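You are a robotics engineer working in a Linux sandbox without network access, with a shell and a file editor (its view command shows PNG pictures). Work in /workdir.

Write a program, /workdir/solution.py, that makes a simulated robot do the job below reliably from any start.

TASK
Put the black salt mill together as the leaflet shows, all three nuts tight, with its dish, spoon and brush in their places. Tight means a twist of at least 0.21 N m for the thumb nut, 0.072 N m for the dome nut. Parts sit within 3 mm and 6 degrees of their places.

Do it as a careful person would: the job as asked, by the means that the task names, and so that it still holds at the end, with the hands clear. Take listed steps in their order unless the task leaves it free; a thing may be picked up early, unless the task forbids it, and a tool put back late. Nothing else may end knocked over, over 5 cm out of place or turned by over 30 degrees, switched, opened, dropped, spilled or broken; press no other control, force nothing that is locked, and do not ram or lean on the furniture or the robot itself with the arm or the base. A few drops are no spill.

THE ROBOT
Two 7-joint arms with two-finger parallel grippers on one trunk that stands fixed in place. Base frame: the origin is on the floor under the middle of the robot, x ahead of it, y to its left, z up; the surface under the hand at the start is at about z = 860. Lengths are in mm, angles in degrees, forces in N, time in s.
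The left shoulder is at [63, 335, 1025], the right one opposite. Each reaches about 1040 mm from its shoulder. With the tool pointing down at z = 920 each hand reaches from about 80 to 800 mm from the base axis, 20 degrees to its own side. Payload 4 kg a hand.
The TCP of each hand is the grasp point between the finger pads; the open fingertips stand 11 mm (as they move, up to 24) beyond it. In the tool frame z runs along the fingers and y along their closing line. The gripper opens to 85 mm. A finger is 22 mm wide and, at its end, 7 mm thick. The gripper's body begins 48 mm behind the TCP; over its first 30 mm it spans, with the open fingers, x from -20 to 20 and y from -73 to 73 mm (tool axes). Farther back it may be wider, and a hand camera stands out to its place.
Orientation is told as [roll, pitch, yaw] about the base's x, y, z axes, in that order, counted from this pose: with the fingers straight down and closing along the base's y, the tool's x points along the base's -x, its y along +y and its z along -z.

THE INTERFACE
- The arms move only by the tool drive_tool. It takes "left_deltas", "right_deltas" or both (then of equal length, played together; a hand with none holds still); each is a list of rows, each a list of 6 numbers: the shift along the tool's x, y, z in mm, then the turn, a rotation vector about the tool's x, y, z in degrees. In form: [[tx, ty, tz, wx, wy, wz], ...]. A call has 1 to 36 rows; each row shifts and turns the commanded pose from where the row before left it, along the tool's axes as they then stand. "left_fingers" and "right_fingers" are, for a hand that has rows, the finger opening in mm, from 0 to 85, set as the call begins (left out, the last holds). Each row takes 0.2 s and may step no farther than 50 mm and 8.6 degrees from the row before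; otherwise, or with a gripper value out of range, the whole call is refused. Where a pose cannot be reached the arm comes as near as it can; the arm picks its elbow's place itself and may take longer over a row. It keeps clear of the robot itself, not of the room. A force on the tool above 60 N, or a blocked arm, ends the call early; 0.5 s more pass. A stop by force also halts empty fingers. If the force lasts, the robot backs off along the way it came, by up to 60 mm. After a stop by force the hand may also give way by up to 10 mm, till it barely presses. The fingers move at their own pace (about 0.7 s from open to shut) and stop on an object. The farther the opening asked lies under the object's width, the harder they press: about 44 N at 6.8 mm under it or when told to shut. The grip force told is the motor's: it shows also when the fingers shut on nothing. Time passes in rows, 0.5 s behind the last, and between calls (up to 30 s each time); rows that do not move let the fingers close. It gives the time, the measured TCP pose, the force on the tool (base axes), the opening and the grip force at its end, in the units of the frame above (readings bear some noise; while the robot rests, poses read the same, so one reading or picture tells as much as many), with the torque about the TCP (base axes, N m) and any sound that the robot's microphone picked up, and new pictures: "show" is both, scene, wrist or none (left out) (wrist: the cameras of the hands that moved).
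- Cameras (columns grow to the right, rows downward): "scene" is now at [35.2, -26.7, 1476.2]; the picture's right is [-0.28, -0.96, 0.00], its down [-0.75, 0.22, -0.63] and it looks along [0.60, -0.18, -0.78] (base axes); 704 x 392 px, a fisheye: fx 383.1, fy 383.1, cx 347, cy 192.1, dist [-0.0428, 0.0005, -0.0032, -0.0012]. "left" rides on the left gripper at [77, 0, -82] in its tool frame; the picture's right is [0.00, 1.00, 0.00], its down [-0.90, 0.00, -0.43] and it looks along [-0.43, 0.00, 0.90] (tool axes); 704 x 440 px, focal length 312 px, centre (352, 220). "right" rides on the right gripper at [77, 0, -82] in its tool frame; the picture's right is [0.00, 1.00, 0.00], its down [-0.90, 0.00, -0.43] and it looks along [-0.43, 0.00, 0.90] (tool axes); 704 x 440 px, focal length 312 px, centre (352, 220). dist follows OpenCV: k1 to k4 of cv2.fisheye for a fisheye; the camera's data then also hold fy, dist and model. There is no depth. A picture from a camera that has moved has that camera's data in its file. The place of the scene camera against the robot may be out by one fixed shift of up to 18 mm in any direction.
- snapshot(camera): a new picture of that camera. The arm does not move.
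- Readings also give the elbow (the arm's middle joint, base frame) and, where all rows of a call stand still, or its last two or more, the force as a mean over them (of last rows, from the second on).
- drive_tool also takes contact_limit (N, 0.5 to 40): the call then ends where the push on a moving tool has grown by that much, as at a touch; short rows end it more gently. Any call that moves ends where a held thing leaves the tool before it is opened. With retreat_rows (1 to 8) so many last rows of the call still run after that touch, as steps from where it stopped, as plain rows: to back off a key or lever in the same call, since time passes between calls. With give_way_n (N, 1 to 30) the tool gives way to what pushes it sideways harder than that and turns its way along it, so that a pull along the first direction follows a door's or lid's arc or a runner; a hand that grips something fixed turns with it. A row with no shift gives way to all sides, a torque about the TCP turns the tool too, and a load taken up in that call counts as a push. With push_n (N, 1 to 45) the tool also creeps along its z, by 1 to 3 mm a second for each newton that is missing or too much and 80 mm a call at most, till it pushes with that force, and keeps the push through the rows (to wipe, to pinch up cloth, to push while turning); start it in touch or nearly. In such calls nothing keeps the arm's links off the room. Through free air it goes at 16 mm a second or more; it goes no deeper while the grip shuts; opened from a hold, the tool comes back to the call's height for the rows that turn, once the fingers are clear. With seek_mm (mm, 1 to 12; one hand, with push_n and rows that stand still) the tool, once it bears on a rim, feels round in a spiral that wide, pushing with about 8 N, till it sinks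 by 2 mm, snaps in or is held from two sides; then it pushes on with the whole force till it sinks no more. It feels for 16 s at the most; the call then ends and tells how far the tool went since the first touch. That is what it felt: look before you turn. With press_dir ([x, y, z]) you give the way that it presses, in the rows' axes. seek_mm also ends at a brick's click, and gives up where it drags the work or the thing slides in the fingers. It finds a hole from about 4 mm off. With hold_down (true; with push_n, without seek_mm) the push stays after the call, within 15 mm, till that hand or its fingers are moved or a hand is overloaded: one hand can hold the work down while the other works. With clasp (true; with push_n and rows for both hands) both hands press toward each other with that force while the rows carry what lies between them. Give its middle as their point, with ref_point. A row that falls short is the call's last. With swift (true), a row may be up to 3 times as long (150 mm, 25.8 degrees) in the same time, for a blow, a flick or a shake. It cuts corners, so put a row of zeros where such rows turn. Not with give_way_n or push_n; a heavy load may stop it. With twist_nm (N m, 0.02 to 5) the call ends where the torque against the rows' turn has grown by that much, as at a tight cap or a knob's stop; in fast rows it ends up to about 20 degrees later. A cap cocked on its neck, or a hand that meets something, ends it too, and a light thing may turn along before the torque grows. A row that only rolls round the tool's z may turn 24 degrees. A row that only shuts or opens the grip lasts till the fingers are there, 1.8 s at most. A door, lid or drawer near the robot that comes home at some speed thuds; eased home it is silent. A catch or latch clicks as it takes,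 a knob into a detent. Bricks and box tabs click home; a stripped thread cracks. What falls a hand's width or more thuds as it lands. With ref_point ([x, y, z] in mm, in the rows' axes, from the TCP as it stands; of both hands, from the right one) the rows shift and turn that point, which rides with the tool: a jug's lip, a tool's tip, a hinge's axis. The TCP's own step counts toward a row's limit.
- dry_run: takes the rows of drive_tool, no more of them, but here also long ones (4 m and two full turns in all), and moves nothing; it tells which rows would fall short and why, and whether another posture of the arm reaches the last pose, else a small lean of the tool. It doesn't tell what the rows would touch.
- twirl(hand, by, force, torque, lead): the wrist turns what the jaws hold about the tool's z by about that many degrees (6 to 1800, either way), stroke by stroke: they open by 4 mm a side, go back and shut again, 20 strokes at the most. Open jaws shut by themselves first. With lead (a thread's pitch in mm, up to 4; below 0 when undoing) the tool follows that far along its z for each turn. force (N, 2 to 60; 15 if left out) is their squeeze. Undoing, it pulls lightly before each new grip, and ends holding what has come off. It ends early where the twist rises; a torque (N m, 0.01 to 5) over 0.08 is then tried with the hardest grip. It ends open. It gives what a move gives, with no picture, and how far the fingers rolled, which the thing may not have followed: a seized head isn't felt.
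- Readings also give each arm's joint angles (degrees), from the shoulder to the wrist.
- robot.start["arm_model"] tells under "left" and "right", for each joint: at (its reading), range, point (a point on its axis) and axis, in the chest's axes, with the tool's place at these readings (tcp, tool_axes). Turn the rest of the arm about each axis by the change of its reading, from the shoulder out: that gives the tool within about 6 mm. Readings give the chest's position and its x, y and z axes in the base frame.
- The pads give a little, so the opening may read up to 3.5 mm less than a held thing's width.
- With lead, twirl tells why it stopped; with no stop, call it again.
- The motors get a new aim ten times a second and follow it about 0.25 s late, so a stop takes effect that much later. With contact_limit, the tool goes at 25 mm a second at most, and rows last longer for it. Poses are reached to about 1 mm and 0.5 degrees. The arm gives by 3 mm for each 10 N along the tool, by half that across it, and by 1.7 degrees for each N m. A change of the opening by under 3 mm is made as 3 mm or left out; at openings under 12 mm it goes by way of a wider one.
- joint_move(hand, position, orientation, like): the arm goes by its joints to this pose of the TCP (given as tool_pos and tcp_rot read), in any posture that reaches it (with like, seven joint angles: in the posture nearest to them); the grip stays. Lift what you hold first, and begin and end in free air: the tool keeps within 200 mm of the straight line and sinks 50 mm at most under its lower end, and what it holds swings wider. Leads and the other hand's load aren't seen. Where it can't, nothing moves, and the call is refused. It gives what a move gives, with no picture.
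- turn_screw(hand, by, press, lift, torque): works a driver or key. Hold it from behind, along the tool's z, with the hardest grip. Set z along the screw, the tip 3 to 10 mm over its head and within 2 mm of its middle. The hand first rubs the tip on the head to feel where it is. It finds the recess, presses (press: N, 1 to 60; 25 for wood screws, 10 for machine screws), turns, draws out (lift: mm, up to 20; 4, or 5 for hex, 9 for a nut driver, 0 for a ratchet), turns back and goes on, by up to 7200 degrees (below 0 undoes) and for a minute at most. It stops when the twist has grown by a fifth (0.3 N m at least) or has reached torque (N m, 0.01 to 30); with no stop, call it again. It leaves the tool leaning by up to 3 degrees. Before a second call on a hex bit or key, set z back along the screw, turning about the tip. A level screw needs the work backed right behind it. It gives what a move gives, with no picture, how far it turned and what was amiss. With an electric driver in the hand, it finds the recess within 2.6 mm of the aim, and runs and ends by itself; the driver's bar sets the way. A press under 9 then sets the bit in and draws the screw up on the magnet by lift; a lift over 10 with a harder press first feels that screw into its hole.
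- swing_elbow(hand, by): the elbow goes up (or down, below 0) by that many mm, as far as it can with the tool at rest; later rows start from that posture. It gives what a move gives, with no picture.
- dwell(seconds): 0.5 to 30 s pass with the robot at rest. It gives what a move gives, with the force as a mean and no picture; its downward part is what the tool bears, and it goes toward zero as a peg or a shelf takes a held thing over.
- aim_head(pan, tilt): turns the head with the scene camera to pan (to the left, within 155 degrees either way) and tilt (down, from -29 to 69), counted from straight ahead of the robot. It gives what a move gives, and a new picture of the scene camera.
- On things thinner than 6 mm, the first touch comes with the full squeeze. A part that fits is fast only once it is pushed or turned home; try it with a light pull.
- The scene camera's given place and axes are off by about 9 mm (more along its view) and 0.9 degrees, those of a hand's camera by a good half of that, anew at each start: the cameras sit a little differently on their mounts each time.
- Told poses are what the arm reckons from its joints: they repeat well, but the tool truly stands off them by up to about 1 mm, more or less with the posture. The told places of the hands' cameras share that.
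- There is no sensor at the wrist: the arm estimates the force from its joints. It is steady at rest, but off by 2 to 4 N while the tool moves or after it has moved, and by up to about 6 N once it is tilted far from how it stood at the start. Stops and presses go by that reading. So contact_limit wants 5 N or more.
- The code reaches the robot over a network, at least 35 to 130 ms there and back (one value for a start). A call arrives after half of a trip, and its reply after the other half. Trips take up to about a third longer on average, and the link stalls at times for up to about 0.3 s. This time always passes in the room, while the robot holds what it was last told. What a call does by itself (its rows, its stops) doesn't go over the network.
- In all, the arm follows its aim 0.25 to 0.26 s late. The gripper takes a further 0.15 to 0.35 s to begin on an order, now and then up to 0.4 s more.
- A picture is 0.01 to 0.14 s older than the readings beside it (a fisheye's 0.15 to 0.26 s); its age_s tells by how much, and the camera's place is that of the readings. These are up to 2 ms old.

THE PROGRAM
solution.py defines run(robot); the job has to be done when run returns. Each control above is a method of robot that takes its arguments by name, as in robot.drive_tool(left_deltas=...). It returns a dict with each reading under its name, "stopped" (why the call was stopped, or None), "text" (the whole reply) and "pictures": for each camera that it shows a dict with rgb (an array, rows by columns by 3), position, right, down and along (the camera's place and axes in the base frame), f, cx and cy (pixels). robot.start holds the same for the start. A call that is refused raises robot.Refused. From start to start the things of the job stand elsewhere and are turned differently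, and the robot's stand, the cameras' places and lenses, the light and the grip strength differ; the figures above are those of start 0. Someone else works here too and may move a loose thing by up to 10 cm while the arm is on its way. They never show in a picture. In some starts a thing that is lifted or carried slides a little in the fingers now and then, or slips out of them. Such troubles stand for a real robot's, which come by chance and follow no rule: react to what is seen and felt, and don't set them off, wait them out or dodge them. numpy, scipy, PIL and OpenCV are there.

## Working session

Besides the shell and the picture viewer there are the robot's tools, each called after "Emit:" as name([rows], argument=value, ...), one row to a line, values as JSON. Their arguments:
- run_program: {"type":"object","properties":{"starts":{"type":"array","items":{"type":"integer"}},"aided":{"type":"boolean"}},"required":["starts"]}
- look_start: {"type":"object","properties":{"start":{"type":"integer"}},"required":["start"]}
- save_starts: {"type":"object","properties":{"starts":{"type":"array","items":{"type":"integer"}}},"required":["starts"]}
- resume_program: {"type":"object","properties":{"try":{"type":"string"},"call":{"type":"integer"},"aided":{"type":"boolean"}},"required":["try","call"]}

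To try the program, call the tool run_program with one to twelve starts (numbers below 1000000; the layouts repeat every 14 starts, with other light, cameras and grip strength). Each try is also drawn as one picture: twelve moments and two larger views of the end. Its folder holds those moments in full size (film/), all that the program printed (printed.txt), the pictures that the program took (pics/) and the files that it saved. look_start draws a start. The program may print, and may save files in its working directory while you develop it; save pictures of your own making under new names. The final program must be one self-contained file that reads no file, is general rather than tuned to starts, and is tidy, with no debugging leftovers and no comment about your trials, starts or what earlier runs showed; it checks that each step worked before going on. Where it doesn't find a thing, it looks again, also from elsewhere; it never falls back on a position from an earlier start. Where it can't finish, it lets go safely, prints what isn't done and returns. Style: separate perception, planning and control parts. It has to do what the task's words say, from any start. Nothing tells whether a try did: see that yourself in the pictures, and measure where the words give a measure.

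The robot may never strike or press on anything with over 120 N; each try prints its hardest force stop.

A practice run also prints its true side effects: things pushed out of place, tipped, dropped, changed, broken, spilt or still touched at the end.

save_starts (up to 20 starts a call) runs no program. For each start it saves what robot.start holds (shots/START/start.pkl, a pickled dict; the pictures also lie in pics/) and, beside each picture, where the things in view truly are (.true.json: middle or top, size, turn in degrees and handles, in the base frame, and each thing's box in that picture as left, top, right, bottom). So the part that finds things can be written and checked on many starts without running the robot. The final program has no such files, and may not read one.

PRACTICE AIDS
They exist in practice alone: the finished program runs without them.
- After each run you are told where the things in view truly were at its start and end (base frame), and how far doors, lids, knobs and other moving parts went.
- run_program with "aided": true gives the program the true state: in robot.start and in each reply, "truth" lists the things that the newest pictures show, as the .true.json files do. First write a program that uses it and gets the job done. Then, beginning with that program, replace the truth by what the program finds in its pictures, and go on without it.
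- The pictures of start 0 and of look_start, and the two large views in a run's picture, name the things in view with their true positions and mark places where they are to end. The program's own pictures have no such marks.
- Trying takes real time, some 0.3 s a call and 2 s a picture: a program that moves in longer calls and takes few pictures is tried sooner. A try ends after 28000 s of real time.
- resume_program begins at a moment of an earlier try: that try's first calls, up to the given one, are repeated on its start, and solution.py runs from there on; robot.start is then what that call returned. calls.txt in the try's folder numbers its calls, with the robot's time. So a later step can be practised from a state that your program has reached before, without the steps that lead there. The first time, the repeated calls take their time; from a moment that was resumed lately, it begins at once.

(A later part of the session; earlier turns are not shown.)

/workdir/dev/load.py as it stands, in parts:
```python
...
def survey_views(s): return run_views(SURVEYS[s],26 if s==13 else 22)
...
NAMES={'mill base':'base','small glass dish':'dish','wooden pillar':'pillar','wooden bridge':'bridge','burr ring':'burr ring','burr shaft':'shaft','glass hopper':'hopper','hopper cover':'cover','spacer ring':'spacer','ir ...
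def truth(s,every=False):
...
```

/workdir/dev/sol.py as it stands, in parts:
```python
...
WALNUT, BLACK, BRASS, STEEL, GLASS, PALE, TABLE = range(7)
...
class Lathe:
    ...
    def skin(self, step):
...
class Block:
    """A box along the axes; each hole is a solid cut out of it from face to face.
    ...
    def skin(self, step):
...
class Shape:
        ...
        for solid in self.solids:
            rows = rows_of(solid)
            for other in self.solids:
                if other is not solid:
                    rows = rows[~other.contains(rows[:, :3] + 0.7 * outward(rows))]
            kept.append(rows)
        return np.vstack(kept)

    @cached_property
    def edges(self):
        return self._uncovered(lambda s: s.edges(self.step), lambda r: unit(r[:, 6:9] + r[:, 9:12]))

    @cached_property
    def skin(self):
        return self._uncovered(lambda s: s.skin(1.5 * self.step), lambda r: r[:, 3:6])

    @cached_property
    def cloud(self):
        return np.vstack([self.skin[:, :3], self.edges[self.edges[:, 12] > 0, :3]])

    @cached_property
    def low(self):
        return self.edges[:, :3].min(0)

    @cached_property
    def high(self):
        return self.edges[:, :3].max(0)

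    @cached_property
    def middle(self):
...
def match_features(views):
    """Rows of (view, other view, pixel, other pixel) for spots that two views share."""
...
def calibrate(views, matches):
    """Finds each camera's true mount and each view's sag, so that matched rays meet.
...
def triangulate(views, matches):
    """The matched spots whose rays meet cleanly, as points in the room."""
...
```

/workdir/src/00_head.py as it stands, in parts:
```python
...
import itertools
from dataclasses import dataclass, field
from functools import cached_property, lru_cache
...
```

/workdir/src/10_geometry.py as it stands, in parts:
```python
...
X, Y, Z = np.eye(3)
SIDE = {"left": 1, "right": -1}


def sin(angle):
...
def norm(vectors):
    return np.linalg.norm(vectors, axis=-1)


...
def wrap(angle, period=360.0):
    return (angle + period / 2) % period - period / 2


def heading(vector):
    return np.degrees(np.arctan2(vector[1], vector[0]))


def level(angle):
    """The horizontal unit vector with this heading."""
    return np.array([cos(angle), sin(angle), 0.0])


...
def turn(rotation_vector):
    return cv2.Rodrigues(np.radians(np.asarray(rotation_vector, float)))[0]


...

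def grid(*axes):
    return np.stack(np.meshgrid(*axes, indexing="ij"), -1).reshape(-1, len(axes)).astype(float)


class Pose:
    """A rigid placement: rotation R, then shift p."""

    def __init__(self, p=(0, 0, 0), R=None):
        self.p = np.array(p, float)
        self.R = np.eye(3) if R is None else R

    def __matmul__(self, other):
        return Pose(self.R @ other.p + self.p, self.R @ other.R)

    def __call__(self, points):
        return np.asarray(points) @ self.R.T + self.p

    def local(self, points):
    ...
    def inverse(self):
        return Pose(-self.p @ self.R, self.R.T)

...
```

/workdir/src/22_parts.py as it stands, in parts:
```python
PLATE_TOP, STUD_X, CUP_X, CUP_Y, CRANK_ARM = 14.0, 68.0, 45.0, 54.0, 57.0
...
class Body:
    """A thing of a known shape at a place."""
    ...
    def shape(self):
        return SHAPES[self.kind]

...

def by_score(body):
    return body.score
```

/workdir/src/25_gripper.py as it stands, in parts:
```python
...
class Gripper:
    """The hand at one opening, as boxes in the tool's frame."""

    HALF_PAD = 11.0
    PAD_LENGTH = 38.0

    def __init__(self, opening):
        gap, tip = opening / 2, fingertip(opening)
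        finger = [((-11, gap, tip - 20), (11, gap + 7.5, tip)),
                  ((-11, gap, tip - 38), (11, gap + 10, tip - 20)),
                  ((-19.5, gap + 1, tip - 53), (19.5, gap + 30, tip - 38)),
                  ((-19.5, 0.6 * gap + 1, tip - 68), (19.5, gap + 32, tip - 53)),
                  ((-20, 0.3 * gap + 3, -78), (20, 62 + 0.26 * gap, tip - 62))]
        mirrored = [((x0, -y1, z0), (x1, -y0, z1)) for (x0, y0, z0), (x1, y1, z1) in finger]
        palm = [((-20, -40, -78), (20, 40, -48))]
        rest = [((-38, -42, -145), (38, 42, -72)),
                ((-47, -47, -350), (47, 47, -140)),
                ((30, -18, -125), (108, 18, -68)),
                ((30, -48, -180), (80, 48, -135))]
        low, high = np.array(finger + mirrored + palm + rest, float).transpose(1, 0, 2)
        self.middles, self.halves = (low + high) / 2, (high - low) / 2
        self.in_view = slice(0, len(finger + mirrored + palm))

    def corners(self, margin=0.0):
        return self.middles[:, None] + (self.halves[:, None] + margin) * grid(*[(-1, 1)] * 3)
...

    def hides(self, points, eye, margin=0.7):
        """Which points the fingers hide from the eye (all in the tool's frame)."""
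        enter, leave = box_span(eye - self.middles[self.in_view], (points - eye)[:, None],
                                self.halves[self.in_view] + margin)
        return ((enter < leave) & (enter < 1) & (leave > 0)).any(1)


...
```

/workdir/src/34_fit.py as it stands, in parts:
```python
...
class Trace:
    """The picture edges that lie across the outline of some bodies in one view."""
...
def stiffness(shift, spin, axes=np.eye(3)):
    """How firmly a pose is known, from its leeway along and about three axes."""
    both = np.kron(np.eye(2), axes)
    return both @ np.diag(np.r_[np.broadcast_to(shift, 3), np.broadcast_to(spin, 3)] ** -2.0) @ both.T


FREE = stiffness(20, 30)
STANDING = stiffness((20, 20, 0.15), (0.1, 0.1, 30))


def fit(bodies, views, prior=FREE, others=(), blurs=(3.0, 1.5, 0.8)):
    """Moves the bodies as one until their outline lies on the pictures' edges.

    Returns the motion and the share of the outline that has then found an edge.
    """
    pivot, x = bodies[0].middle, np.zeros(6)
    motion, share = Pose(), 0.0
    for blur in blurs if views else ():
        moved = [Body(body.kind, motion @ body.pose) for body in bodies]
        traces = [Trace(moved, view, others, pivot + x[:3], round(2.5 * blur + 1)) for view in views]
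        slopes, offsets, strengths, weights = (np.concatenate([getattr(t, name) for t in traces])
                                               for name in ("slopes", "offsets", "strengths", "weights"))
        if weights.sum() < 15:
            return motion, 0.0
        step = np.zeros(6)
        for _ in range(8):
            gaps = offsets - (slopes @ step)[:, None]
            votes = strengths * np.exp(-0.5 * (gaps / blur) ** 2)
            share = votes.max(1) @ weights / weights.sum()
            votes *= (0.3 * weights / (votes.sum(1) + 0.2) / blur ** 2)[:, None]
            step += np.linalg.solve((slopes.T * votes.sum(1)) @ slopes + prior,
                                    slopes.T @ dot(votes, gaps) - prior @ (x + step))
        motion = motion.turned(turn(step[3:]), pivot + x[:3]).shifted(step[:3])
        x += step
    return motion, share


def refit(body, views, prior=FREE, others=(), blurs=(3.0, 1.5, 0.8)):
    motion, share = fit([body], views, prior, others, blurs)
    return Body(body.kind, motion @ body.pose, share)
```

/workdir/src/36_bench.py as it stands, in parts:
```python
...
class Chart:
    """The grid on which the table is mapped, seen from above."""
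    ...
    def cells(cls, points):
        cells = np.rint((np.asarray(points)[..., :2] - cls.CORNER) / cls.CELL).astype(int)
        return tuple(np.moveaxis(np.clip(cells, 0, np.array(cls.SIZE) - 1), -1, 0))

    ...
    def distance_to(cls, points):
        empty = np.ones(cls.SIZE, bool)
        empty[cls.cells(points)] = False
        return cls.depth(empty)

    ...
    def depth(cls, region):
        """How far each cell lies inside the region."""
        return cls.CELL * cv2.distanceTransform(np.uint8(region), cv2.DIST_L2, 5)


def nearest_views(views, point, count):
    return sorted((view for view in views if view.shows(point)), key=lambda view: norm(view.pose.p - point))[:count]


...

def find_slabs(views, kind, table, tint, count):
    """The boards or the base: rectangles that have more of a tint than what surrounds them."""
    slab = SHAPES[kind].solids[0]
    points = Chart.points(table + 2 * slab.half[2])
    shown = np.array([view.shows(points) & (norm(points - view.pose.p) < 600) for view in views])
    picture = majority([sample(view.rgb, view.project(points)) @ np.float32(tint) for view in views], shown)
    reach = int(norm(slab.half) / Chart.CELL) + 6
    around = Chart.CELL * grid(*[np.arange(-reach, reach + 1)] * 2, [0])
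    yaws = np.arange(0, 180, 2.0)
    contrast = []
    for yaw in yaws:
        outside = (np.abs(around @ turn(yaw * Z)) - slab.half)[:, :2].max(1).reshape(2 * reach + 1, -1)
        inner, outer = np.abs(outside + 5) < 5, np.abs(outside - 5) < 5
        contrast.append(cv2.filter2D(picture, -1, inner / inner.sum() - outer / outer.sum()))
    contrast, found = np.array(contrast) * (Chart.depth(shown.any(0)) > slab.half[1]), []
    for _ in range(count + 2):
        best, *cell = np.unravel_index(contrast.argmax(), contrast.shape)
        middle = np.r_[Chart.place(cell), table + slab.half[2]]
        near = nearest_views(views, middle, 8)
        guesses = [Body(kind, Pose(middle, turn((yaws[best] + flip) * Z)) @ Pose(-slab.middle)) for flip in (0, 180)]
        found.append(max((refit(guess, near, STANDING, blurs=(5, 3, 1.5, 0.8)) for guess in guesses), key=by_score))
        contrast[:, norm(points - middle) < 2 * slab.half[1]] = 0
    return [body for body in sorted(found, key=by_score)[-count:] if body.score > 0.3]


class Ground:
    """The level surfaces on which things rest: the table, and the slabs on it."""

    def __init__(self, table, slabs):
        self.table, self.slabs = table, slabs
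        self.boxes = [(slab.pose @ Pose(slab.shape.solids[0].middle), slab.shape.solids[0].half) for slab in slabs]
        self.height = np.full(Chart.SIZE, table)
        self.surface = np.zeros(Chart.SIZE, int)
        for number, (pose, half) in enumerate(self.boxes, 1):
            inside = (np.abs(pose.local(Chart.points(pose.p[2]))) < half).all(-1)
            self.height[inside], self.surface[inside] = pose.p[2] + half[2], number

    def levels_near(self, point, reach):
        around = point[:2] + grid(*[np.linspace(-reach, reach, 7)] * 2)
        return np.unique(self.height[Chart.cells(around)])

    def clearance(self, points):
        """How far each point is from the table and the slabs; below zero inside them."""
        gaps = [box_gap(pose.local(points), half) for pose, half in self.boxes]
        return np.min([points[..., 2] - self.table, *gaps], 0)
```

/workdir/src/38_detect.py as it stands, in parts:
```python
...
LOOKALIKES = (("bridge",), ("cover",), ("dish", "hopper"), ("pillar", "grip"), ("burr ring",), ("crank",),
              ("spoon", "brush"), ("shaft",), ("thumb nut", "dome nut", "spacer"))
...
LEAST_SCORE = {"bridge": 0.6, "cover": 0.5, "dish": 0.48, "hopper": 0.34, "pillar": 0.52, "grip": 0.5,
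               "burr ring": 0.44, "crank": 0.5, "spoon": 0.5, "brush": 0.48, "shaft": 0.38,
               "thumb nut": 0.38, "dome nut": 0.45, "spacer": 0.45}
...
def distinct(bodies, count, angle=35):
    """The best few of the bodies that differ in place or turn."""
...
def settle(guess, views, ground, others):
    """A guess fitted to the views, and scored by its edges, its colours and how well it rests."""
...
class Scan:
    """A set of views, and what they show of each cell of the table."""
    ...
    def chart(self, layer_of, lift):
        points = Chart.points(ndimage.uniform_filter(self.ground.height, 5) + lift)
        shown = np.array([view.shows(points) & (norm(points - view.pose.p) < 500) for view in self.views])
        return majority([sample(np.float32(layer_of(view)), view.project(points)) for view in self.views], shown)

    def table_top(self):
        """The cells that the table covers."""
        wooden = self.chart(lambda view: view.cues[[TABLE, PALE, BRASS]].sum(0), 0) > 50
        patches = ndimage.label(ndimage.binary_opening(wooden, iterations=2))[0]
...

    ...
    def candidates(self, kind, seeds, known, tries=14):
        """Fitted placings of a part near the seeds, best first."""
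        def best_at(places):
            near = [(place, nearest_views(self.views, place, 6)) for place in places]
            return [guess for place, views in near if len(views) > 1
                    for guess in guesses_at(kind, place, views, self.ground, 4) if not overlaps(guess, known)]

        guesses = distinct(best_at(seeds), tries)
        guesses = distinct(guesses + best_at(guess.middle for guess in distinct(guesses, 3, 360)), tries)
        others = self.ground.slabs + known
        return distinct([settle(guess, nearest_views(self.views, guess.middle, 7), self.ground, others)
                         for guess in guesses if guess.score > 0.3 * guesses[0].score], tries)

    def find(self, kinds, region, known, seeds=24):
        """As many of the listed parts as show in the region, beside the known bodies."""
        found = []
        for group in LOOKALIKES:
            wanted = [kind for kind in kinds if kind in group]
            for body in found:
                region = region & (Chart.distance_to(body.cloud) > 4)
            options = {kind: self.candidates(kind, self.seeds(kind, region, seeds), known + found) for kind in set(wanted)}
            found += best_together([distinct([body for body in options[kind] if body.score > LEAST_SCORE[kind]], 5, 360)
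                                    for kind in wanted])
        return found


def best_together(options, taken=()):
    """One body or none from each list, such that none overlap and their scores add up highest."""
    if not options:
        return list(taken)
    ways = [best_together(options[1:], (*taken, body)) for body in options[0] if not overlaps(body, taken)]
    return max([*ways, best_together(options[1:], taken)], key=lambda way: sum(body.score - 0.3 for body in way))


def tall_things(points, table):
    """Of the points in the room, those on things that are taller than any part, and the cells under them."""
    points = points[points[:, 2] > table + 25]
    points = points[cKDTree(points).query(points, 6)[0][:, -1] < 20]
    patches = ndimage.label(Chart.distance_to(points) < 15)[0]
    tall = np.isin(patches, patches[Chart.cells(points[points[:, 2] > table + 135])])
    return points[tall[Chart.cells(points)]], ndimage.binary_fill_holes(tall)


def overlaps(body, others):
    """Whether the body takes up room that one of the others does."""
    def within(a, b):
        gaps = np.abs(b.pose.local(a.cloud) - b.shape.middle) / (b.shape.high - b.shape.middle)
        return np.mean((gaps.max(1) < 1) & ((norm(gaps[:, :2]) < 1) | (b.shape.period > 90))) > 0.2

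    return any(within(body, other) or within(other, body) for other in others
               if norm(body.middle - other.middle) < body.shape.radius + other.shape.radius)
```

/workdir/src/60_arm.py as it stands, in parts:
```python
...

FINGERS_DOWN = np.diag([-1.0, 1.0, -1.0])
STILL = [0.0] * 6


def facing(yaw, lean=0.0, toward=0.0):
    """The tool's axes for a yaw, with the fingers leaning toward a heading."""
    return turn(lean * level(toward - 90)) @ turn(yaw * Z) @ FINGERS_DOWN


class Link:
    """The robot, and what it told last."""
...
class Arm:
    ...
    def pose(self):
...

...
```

```bash
cd /workdir && grep -E "down|seek|relax|sank|sunk|felt" runs/008_start4/log.txt runs/010_start4/log.txt | cut -d: -f2- | sed 's/array//g; s/ q7.*\(the force\|it sank\|None\)/ \1/' | cut -c1-260 | head -40; grep -A1 twirl runs/012_start4/log.txt | cut -c1-420 | head -14
```

```text
   down t 115.5 p [524.53  91.66 914.84] ('err', ([-0.23,  0.18,  1.25]), ([ 0.03, -0.09,  0.2 ])) F [-0.4  1.1  5.1] T [0.03, 0.2, -0.01] w 57.6 31.3 None
   down t 150.0 p [526.73 159.06 935.94] ('err', ([0.14, 0.26, 2.25]), ([0. , 0. , 0.2])) F [-0.3 -0.2  3.9] T [-0.18, 0.11, 0.06] w 22.8 37.9 None
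   seek t 159.8 p [525.33 159.56 935.04] ('err', ([-1.26,  0.76,  1.35]), ([-0.45, -0.8 , -0.  ])) F [ 2.8  1.1 -0.9] T [-0.22, 0.39, -0.15] w 22.0 35.3 it sank and bears again, or is held from two sides; the commanded pose is now the measured one
["left joints allow a turn about the tool's z of: [270.0, -180.0]", 'the left tool went since the first touch: [-1.4, 0.5, -0.8]', 'stopped in row 3 (left hand): it sank and bears again, or is held from two sides; the commanded pose is now the measured one']
   down t 190.7 p [523.73  24.06 935.44] ('err', ([-0.31,  0.48,  1.72]), ([-0.03,  0.09,  0.  ])) F [0.3 0.8 0.7] T [-0.11, 0.18, 0.03] w 22.0 34.1 the force on the tool changed by as much as was asked; the commanded pose now lies on the row's line, as far al
   down t 222.7 p [524.33  90.66 947.94] ('err', ([ 0.05, -0.58,  2.04]), ([-0.2 ,  0.01, -0.23])) F [0.4 0.8 4.2] T [-0.07, 0.19, -0.07] w 54.0 33.2 None
   seek t 239.5 p [524.33  89.86 946.94] ('err', ([ 0.05, -1.38,  1.04]), ([ 0.49, -0.32, -0.43])) F [5.3 8.3 6.4] T [-0.16, 0.04, 0.26] w 54.0 32.9 None
   down t 269.8 p [527.23 159.06 973.34] ('err', ([0.22, 1.17, 8.81]), ([0.14, 0.01, 0.  ])) F [-0.5  1.  -0.4] T [-0.09, 0.0, -0.03] w 28.8 31.4 the force on the tool changed by as much as was asked; the commanded pose now lies on the row's line, as far along
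   down t 497.2 p [521.93  23.26 973.24] ('err', ([ 0.34, -0.31,  8.55]), ([ 0.37, -0.18,  0.  ])) F [ 1.1 -0.7  0.1] T [0.03, 0.15, -0.02] w 30.0 32.2 the force on the tool changed by as much as was asked; the commanded pose now lies on the row's line, as far
   down t 748.5 p [520.4   90.92 968.01] ('err', ([ 0.7 , -0.26, 10.52]), ([ 0., -0., -0.])) F [1.  1.5 1.2] T [-0.19, 0.34, -0.08] w 41.2 31.5 the force on the tool changed by as much as was asked; the commanded pose now lies on the row's line, as far along a
   seek t 757.0 p [520.2   89.32 963.21] ('err', ([ 0.5 , -1.86,  5.72]), ([0.48, 0.18, 0.25])) F [0.5 1.2 2.1] T [0.08, 0.21, 0.1] w 41.2 31.7 it sank and bears again, or is held from two sides; the commanded pose is now the measured one
["right joints allow a turn about the tool's z of: [160.0, -260.0]", 'the right tool went since the first touch: [-0.1, -1.7, -5.0]', 'stopped in row 3 (right hand): it sank and bears again, or is held from two sides; the commanded pose is now the measured one
   down t 777.8 p [ 519.9    90.32 1004.61] ('err', ([ 0.32, -0.89,  1.  ]), ([0.1 , 0.1 , 0.23])) F [0.5 0.4 2. ] T [0.01, 0.08, 0.15] w 10.0 38.0 the force on the tool changed by as much as was asked; the commanded pose now lies on the row's line, as far alo
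   relax t 778.7 p [ 520.     91.12 1004.81] ('err', ([ 0.42, -0.09,  1.2 ]), ([ 0.01,  0.2 , -0.2 ])) F [1.2 0.9 2.2] T [-0.18, 0.14, 0.05] w 10.0 37.9 None
   down t 803.1 p [523.1   91.42 990.41] ('err', ([-0.15,  0.44,  0.72]), ([-0. , -0.1, -0.2])) F [1.2 0.3 3.1] T [0.03, 0.14, 0.2] w 49.6 32.9 the force on the tool changed by as much as was asked; the commanded pose now lies on the row's line, as far along a
   relax t 804.1 p [523.3   90.72 990.51] ('err', ([ 0.05, -0.26,  0.82]), ([ 0.1, -0. , -0.2])) F [0.2 0.9 2.1] T [0.0, 0.0, 0.19] w 49.6 32.5 None
   down t 827.2 p [ 524.3    91.32 1004.01] ('err', ([ 0.29,  0.44, -0.8 ]), ([0. , 0. , 0.1])) F [-0.5  0.4  3.6] T [-0.05, 0.02, 0.03] w 54.0 31.3 the force on the tool changed by as much as was asked; the commanded pose now lies on the row's line, as far al
   relax t 828.1 p [ 524.3    91.32 1004.01] ('err', ([ 0.29,  0.44, -0.8 ]), ([0. , 0. , 0.1])) F [-0.5  0.4  3.4] T [-0.05, 0.01, 0.03] w 54.0 31.3 None
   down t 849.1 p [ 523.6    90.62 1019.81] ('err', ([-0.02,  0.3 ,  0.8 ]), ([0. , 0. , 0.1])) F [0.3 0.7 2.6] T [-0.15, 0.05, 0.2] w 20.0 33.6 the force on the tool changed by as much as was asked; the commanded pose now lies on the row's line, as far along 
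   relax t 850.0 p [ 523.4    90.82 1019.81] ('err', ([-0.22,  0.5 ,  0.8 ]), ([0. , 0. , 0.1])) F [0.1 0.9 2.1] T [-0.18, 0.04, 0.18] w 20.0 34.7 None
   down t 874.2 p [ 521.8    70.22 1037.81] ('err', ([0.32, 0.47, 8.63]), ([-0.19,  0.11, -0.11])) F [-0.2  1.9 -1.1] T [-0.22, -0.05, 0.05] w 18.0 38.3 the force on the tool changed by as much as was asked; the commanded pose now lies on the row's line, as fa
   seek t 892.3 p [ 521.8    72.22 1028.61] ('err', ([ 0.32,  2.47, -0.57]), ([-0.02, -0.3 , -0.11])) F [-0.6 -3.6  6.2] T [-0.03, -0.33, 0.05] w 18.0 37.8 None
   down t 911.5 p [ 520.6    32.82 1066.51] ('err', ([ 0.04, -1.23, 12.18]), ([-0.09,  0.2 , -0.1 ])) F [ 0.4 -2.   2.4] T [0.02, 0.06, 0.09] w 24.0 31.9 the force on the tool changed by as much as was asked; the commanded pose now lies on the row's line, as f
   seek t 928.8 p [ 520.6    31.52 1059.31] ('err', ([ 0.04, -2.53,  4.98]), ([ 0.3 , -0.11, -0.3 ])) F [ 1.9 -2.   7. ] T [0.2, 0.13, 0.02] w 24.0 31.5 None
   down t 948.8 p [ 523.9    89.92 1045.61] ('err', ([0.38, 0.18, 6.65]), ([-0.1,  0.1, -0. ])) F [0.1 1.  2.3] T [-0.05, -0.02, 0.07] w 21.2 31.2 the force on the tool changed by as much as was asked; the commanded pose now lies on the row's line, as far alon
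   twirl t 1042.7 p [ 524.4    90.02 1045.31]  F [ 0.7  1.  -0.6] T [0.18, 0.1, 0.01] w 32.8 0.1 q7 -157.9 None
['fingers rolled: 770.0', 'strokes: 5']
--
   twirl t 1114.5 p [ 525.1    90.42 1043.41]  F [-0.5 -0.1  1.4] T [0.06, -0.06, -0.14] w 32.8 0.2 q7 -157.0 None
['fingers rolled: 900.0', 'strokes: 6']
--
   twirl t 1177.1 p [ 523.2    90.62 1042.71]  F [ 1.8  1.6 -0.8] T [-0.08, 0.21, -0.02] w 33.5 0.1 q7 24.1 the twist at the wrist rose to the torque asked for
['fingers rolled: 579.0', 'strokes: 6', 'stopped: the twist at the wrist rose to the torque asked for']
--
   twirl t 1189.5 p [ 522.7    91.02 1043.01]  F [0.5 1.2 1.4] T [-0.04, 0.02, -0.03] w 32.5 0.1 q7 17.2 the twist at the wrist rose to the torque asked for
['fingers rolled: 2.0', 'strokes: 2', 'stopped: the twist at the wrist rose to the torque asked for']
--
   twirl t 1218.3 p [ 521.4    90.72 1043.21]  F [1.1 0.7 0.4] T [0.03, 0.04, 0.03] w 32.5 0.1 q7 7.6 None
['fingers rolled: 190.0', 'strokes: 3']
```

```bash
cd /workdir && python - <<'EOF'
import re
def sub(f,a,b,n=1):
    s=open(f).read(); assert s.count(a)>=1,(f,a); open(f,'w').write(s.replace(a,b) if n==0 else s.replace(a,b,n))
g='src/10_geometry.py'
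sub(g,'"""A rigid placement: rotation R, then shift p."""','"""A rigid placement: rotation R, then shift p. It may also be a stack of them."""')
sub(g,'''        return Pose(self.R @ other.p + self.p, self.R @ other.R)

    def __call__(self, points):
        return np.asarray(points) @ self.R.T + self.p
''','''        return Pose((self.R @ other.p[..., None])[..., 0] + self.p, self.R @ other.R)

    def __getitem__(self, index):
        return Pose(self.p[index], self.R[index])

    def __call__(self, points):
        return np.asarray(points) @ self.R.swapaxes(-1, -2) + (self.p if self.p.ndim == 1 else self.p[:, None])
''')
for k in '012': sub(g,f'self.R[:, {k}]',f'self.R[..., {k}]')
open(g,'a').write('''def stack(poses):
    return Pose([pose.p for pose in poses], np.array([pose.R for pose in poses]))


''')
sub(g,'SIDE = {"left": 1, "right": -1}\n','SIDE = {"left": 1, "right": -1}\nFINGERS_DOWN = np.diag([-1.0, 1.0, -1.0])\n')
sub(g,'def grid(*axes):','''def facing(yaw, lean=0.0, toward=0.0):
    """The tool's axes for a yaw, with the fingers leaning toward a heading."""
    return turn(lean * level(toward - 90)) @ turn(yaw * Z) @ FINGERS_DOWN


def grid(*axes):''')

p='src/22_parts.py'
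open(p,'a').write('''@dataclass(frozen=True)
class Thread:
    """How a nut goes on: its pitch, how far it has to run down, and the squeeze and twist for it."""

    pitch: float
    run: float
    squeeze: float
    torque: float


@dataclass(frozen=True)
class Step:
    """A part's seat in the frame of the part that guides it, and from how far above the two engage."""

    kind: str
    guide: str
    seat: tuple
    entry: float
    thread: Thread = None


LEAFLET = (
    Step("dish", "base", (0, 0, PLATE_TOP), 5),
    *[Step("pillar", "base", (side * STUD_X, 0, PLATE_TOP), 82) for side in (-1, 1)],
    Step("bridge", "base", (0, 0, 66), 30),
    *[Step("thumb nut", "base", (side * STUD_X, 0, 78), 18, Thread(1.25, 7.5, 25, 0.34)) for side in (-1, 1)],
    Step("burr ring", "bridge", (0, 0, 0), 12),
    Step("shaft", "burr ring", (0, 0, 5), 15),
    Step("hopper", "burr ring", (0, 0, 12), 20),
    Step("cover", "shaft", (0, 0, 46), 49),
    Step("spacer", "shaft", (0, 0, 63), 32),
    Step("crank", "shaft", (0, 0, 73.5), 22),
    Step("grip", "crank", (CRANK_ARM, 0, 9.5), 19),
    Step("dome nut", "shaft", (0, 0, 84), 11, Thread(0.8, 4, 15, 0.13)),
    Step("spoon", "base", (-CUP_X, CUP_Y, PLATE_TOP), 19),
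    Step("brush", "base", (CUP_X, CUP_Y, PLATE_TOP), 19),
)


''')

h='src/25_gripper.py'
sub(h,'''        self.in_view = slice(0, len(finger + mirrored + palm))
''','''        self.in_view = slice(0, len(finger + mirrored + palm))
        self.berths = np.interp(high[:, 2], (-70, tip - 20), (3, 0))
''')
sub(h,'''    HALF_PAD = 11.0
    PAD_LENGTH = 38.0
''','''    HALF_PAD = 11.0
''')
sub(h,'''    def hides(self, points, eye, margin=0.7):''','''    @cached_property
    def cloud(self):
        return np.vstack([Block(BLACK, middle - half, middle + half).skin(12)[:, :3]
                          for middle, half in zip(self.middles, self.halves)])

    def clearance(self, points):
        """How far the hand is from the nearest of the points (in the tool's frame)."""
        x, y, z = np.float32(points[(np.abs(points - (30, 0, -160)) < (90, 87, 197)).all(1)]).T
        side = self.middles[:, 1] >= 0
        gaps = [np.abs(along - np.float32(middle)[:, None]) - np.float32(half + self.berths[side])[:, None]
                for along, middle, half in zip((x, np.abs(y), z), self.middles[side].T, self.halves[side].T)]
        return np.maximum(np.maximum(*gaps[:2]), gaps[2]).min(initial=10)

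    def hides(self, points, eye, margin=0.7):''')

f='src/34_fit.py'
sub(f,'''STANDING = stiffness((20, 20, 0.15), (0.1, 0.1, 30))
''','''STANDING = stiffness((20, 20, 0.15), (0.1, 0.1, 30))
SLIDING = stiffness((20, 20, 0.003), (0.003, 0.003, 30))
SHIFTING = stiffness((3, 3, 0.003), 0.003)
WIDE = (5.0, 3.0, 1.5, 0.8)
''')

b='src/36_bench.py'
s=open(b).read()
s=s.replace('''def find_slabs(views, kind, table, tint, count):
    """The boards or the base: rectangles that have more of a tint than what surrounds them."""
''','''def find_slabs(views, kind, table, tint, count, riders=()):
    """The boards or the base: rectangles that have more of a tint than what surrounds them.

    The riders are bodies that stand on the slab, in its frame.
    """
    def fitted(pose, near):
        motion, share = fit([Body(kind, pose), *moved(riders, pose)], near, STANDING, blurs=WIDE)
        return Body(kind, motion @ pose, share)

''')
s=s.replace('''        near = nearest_views(views, middle, 8)
        guesses = [Body(kind, Pose(middle, turn((yaws[best] + flip) * Z)) @ Pose(-slab.middle)) for flip in (0, 180)]
        found.append(max((refit(guess, near, STANDING, blurs=(5, 3, 1.5, 0.8)) for guess in guesses), key=by_score))
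''','''        guesses = [Pose(middle, turn((yaws[best] + flip) * Z)) @ Pose(-slab.middle) for flip in (0, 180)]
        found.append(max((fitted(guess, nearest_views(views, middle, 8)) for guess in guesses), key=by_score))
''')
open(b,'w').write(s)
sub(p,'''def by_score(body):
    return body.score
''','''def by_score(body):
    return body.score


def moved(bodies, motion):
    return [Body(body.kind, motion @ body.pose, body.score) for body in bodies]
''')
sub(f,'''        moved = [Body(body.kind, motion @ body.pose) for body in bodies]
        traces = [Trace(moved, view,''','''        traces = [Trace(moved(bodies, motion), view,''')

d='src/38_detect.py'
s=open(d).read()
i=s.index('def tall_things'); j=s.index('def overlaps')
s=s[:i]+s[j:]
open(d,'w').write(s)
sub(b,'class Ground:','''def find_walls(points, table):
    """The leaflet and whatever else stands tall behind the work, each as a sheet of points with room to spare."""
    points = points[points[:, 2] > table + 25]
    points = points[cKDTree(points).query(points, 6)[0][:, -1] < 20]
    patches = ndimage.label(Chart.distance_to(points) < 24)[0][Chart.cells(points)]
    walls = [np.zeros((0, 3))]
    for patch in np.flatnonzero(np.bincount(patches) > 25):
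        face = points[patches == patch]
        for _ in range(3):
            slopes = np.linalg.lstsq(np.c_[face[:, 1:], np.ones(len(face))], face[:, 0], rcond=None)[0]
            misses = np.abs(face @ [-1, *slopes[:2]] + slopes[2])
            face = face[misses < 3 * np.median(misses) + 2]
        if np.ptp(face[:, 1]) > 220 or face[:, 0].min() > 850:
            sheet = grid(np.arange(face[:, 1].min() - 45, face[:, 1].max() + 50, 5), np.arange(table, table + 280, 4))
            walls.append(np.c_[sheet @ slopes[:2] + slopes[2] - 4, sheet])
    return np.vstack(walls)


class Ground:''')
EOF
cat > src/39_bench.py <<'EOF'
# =============================================================================
# Perception: all that is known of the table
# =============================================================================

class Bench:
    """The table with its boards, the loose parts, and the mill as far as it is built."""

    NOMINAL_HEIGHT = 860.0

    def __init__(self):
        self.table = self.NOMINAL_HEIGHT
        self.top = self.plain = np.ones(Chart.SIZE, bool)
        self.walls = np.zeros((0, 3))
        self.boards, self.loose = [], []
        self.base, self.mounted = None, {}

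    @property
    def mill(self):
        return [self.base, *self.mounted.values()] if self.base else []

    @property
    def ground(self):
        return Ground(self.table, self.boards + self.mill[:1])

    @property
    def missing(self):
        """The kinds of the parts that are neither mounted nor found."""
        needed = Counter(step.kind for step in LEAFLET if step not in self.mounted)
        return list((needed - Counter(body.kind for body in self.loose)).elements())

    def part(self, kind):
        return next(body for body in self.mill if body.kind == kind)

    def beside(self, *bodies):
        return [other for other in self.boards + self.mill + self.loose if other not in bodies]

    def seat(self, step):
        return self.part(step.guide).pose @ Pose(step.seat)

    def survey(self, views):
        """Maps everything anew from views all over the table."""
        matches = match_features(views)
        calibrate(views, matches)
        points = triangulate(views, matches)
        for leeway in (40, 8, 3):
            self.table = np.median(points[np.abs(points[:, 2] - self.table) < leeway, 2])
        self.walls = find_walls(points, self.table)
        self.boards = find_slabs(views, "board", self.table, (0, 0, 1), 2)
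        self._find_base(views)
        scan = Scan(views, self.ground)
        behind = np.maximum.accumulate(Chart.distance_to(self.walls) < 3)
        self.top = scan.table_top() & ~behind & (Chart.points(0)[..., 0] < 880)
        self.plain = scan.chart(lambda view: view.busy, 0) < 40
        self.loose = []
        for seeds, lenience in ((24, 1.0), (60, 0.75)):
            region = (Chart.depth(self.top) > 7) & (scan.ground.surface <= len(self.boards))
            self.loose += scan.find(self.missing, region, self.mill + self.loose, seeds, lenience)

    def _find_base(self, views):
        riders = moved(self.mill[1:], self.base.pose.inverse()) if self.base else []
        for base in find_slabs(views, "base", self.table, (-1, 0, 0), 1, riders):
            self.base = self.base or base
            if base.score > self.track_mill(nearest_views(views, self.base.middle, 8)):
                self.move_mill(base.pose @ self.base.pose.inverse())

    def move_mill(self, motion):
        for body in self.mill:
            body.pose = motion @ body.pose

    def track_mill(self, views, others=()):
        """Follows small shifts of the mill. Returns the share of its outline that the views show there."""
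        motion, share = fit(self.mill, views, SLIDING, [*others, *self.loose])
        if share > MILL_IN_PLACE:
            self.move_mill(motion)
        return share

    def recognise(self, body, views):
        """A loose part as close views show it, or None if it is not there."""
        scan, others = Scan(views, self.ground), self.beside(body)
        rivals = next(group for group in LOOKALIKES if body.kind in group)
        fits = {kind: scan.candidates(kind, [body.middle], others, 6) for kind in rivals
                if kind == body.kind or kind in self.missing}
        fits[body.kind].append(settle(body, views, scan.ground, others))
        best = max(itertools.chain(*fits.values()), key=by_score)
        self.loose.remove(body)
        if best.score > LEAST_SCORE[best.kind]:
            self.loose.append(best)
        return best if best in self.loose and best.kind == body.kind else None


MILL_IN_PLACE = 0.35


EOF
python - <<'EOF'
def sub(f,a,b):
    s=open(f).read(); assert s.count(a)==1,(f,a); open(f,'w').write(s.replace(a,b))
d='/workdir/src/38_detect.py'
sub(d,'''    def find(self, kinds, region, known, seeds=24):''','''    def find(self, kinds, region, known, seeds, lenience):''')
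sub(d,'''            for body in found:
                region = region & (Chart.distance_to(body.cloud) > 4)
            options = {kind: self.candidates(kind, self.seeds(kind, region, seeds), known + found) for kind in set(wanted)}
            found += best_together([distinct([body for body in options[kind] if body.score > LEAST_SCORE[kind]], 5, 360)
                                    for kind in wanted])
''','''            free, options = region & (Chart.distance_to(clouds(known + found)) > 4), {}
            for kind in set(wanted):
                fits = self.candidates(kind, self.seeds(kind, free, seeds), known + found)
                options[kind] = distinct([body for body in fits if body.score > lenience * LEAST_SCORE[kind]], 5, 360)
            found += best_together([options[kind] for kind in wanted])
''')
sub(d,'sum(body.score - 0.3 for body in way)','sum(body.score - 0.25 for body in way)')
sub(d,'others = self.ground.slabs + known\n','others = {*self.ground.slabs, *known}\n')
sub(d,'''    return any(within(body, other) or within(other, body) for other in others
               if norm(body.middle - other.middle) < body.shape.radius + other.shape.radius)''','''    return any(within(body, other) or within(other, body) for other in others if other.kind not in ("board", "base")
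               and norm(body.middle - other.middle) < body.shape.radius + other.shape.radius)''')
sub('/workdir/src/22_parts.py','def moved(bodies','''def clouds(bodies):
    return np.vstack([np.zeros((0, 3)), *(body.cloud for body in bodies)])


def moved(bodies''')
sub('/workdir/src/00_head.py','from dataclasses','from collections import Counter\nfrom dataclasses')
sub('/workdir/src/60_arm.py','''FINGERS_DOWN = np.diag([-1.0, 1.0, -1.0])
''','')
sub('/workdir/src/60_arm.py','''def facing(yaw, lean=0.0, toward=0.0):
    """The tool's axes for a yaw, with the fingers leaning toward a heading."""
    return turn(lean * level(toward - 90)) @ turn(yaw * Z) @ FINGERS_DOWN


''','')
EOF
dev/build.sh; cd dev; cat > t9.py <<'EOF'
from load import *
def ok(c,t): return NAMES[t['name']]==c.kind and norm((c.middle-t['centre'])[:2])<9 and (abs(c.tilt-t['tilt'])<12 or c.shape.reversible and abs(180-c.tilt-t['tilt'])<12)
for s in map(int,sys.argv[1:]):
    V,m,l,e=survey_views(s); V=V[:26 if s==13 else 22]; t0=time.time()
    B=Bench(); B.survey(V); F=B.loose; T=truth(s)
    pickle.dump(B,open(f'cache/bench{s}.pkl','wb'))
    print(s,round(time.time()-t0),round(B.table,1),len(F),'missed',[(t['name'],t['centre'],t['tilt']) for t in T[1:] if t['name']!='mill base' and not any(ok(c,t) for c in F)],'extra',[(c.kind,c.middle.round().tolist(),round(c.tilt),round(float(c.score),2)) for c in F if not any(ok(c,t) for t in T)],'spoon yaw',[round(wrap(heading(c.pose.x)-t['yaw'])) for c in F for t in T if ok(c,t) and c.kind=='spoon'],flush=True)
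EOF
export OMP_NUM_THREADS=1 OPENBLAS_NUM_THREADS=1; (python t9.py 0 1 2 3 4 5 6 > /tmp/a 2>&1 & python t9.py 7 8 9 10 11 12 13 > /tmp/b 2>&1; wait); cat /tmp/a /tmp/b
```

```text
0 43 859.9 16 missed [] extra [] spoon yaw [0]
1 35 860.0 15 missed [('thumb nut', [436.0, 338.0, 875.0], 90)] extra [] spoon yaw [-1]
2 37 859.4 16 missed [] extra [] spoon yaw [0]
3 36 859.6 16 missed [] extra [] spoon yaw [-1]
4 33 859.2 16 missed [] extra [('dome nut', [518.0, -191.0, 887.0], 0, 0.86)] spoon yaw [0]
5 38 860.9 16 missed [] extra [] spoon yaw [1]
6 34 860.5 16 missed [] extra [] spoon yaw [0]
7 40 860.1 16 missed [] extra [] spoon yaw [1]
8 33 860.0 16 missed [] extra [] spoon yaw [0]
9 33 860.9 16 missed [] extra [('dome nut', [435.0, -250.0, 889.0], 0, 0.71)] spoon yaw [0]
10 36 860.6 16 missed [] extra [] spoon yaw [0]
11 33 860.4 16 missed [] extra [('dome nut', [538.0, 17.0, 885.0], 0, 0.48)] spoon yaw [0]
12 37 860.1 16 missed [] extra [] spoon yaw [-1]
13 38 860.4 16 missed [] extra [] spoon yaw [-1]
```

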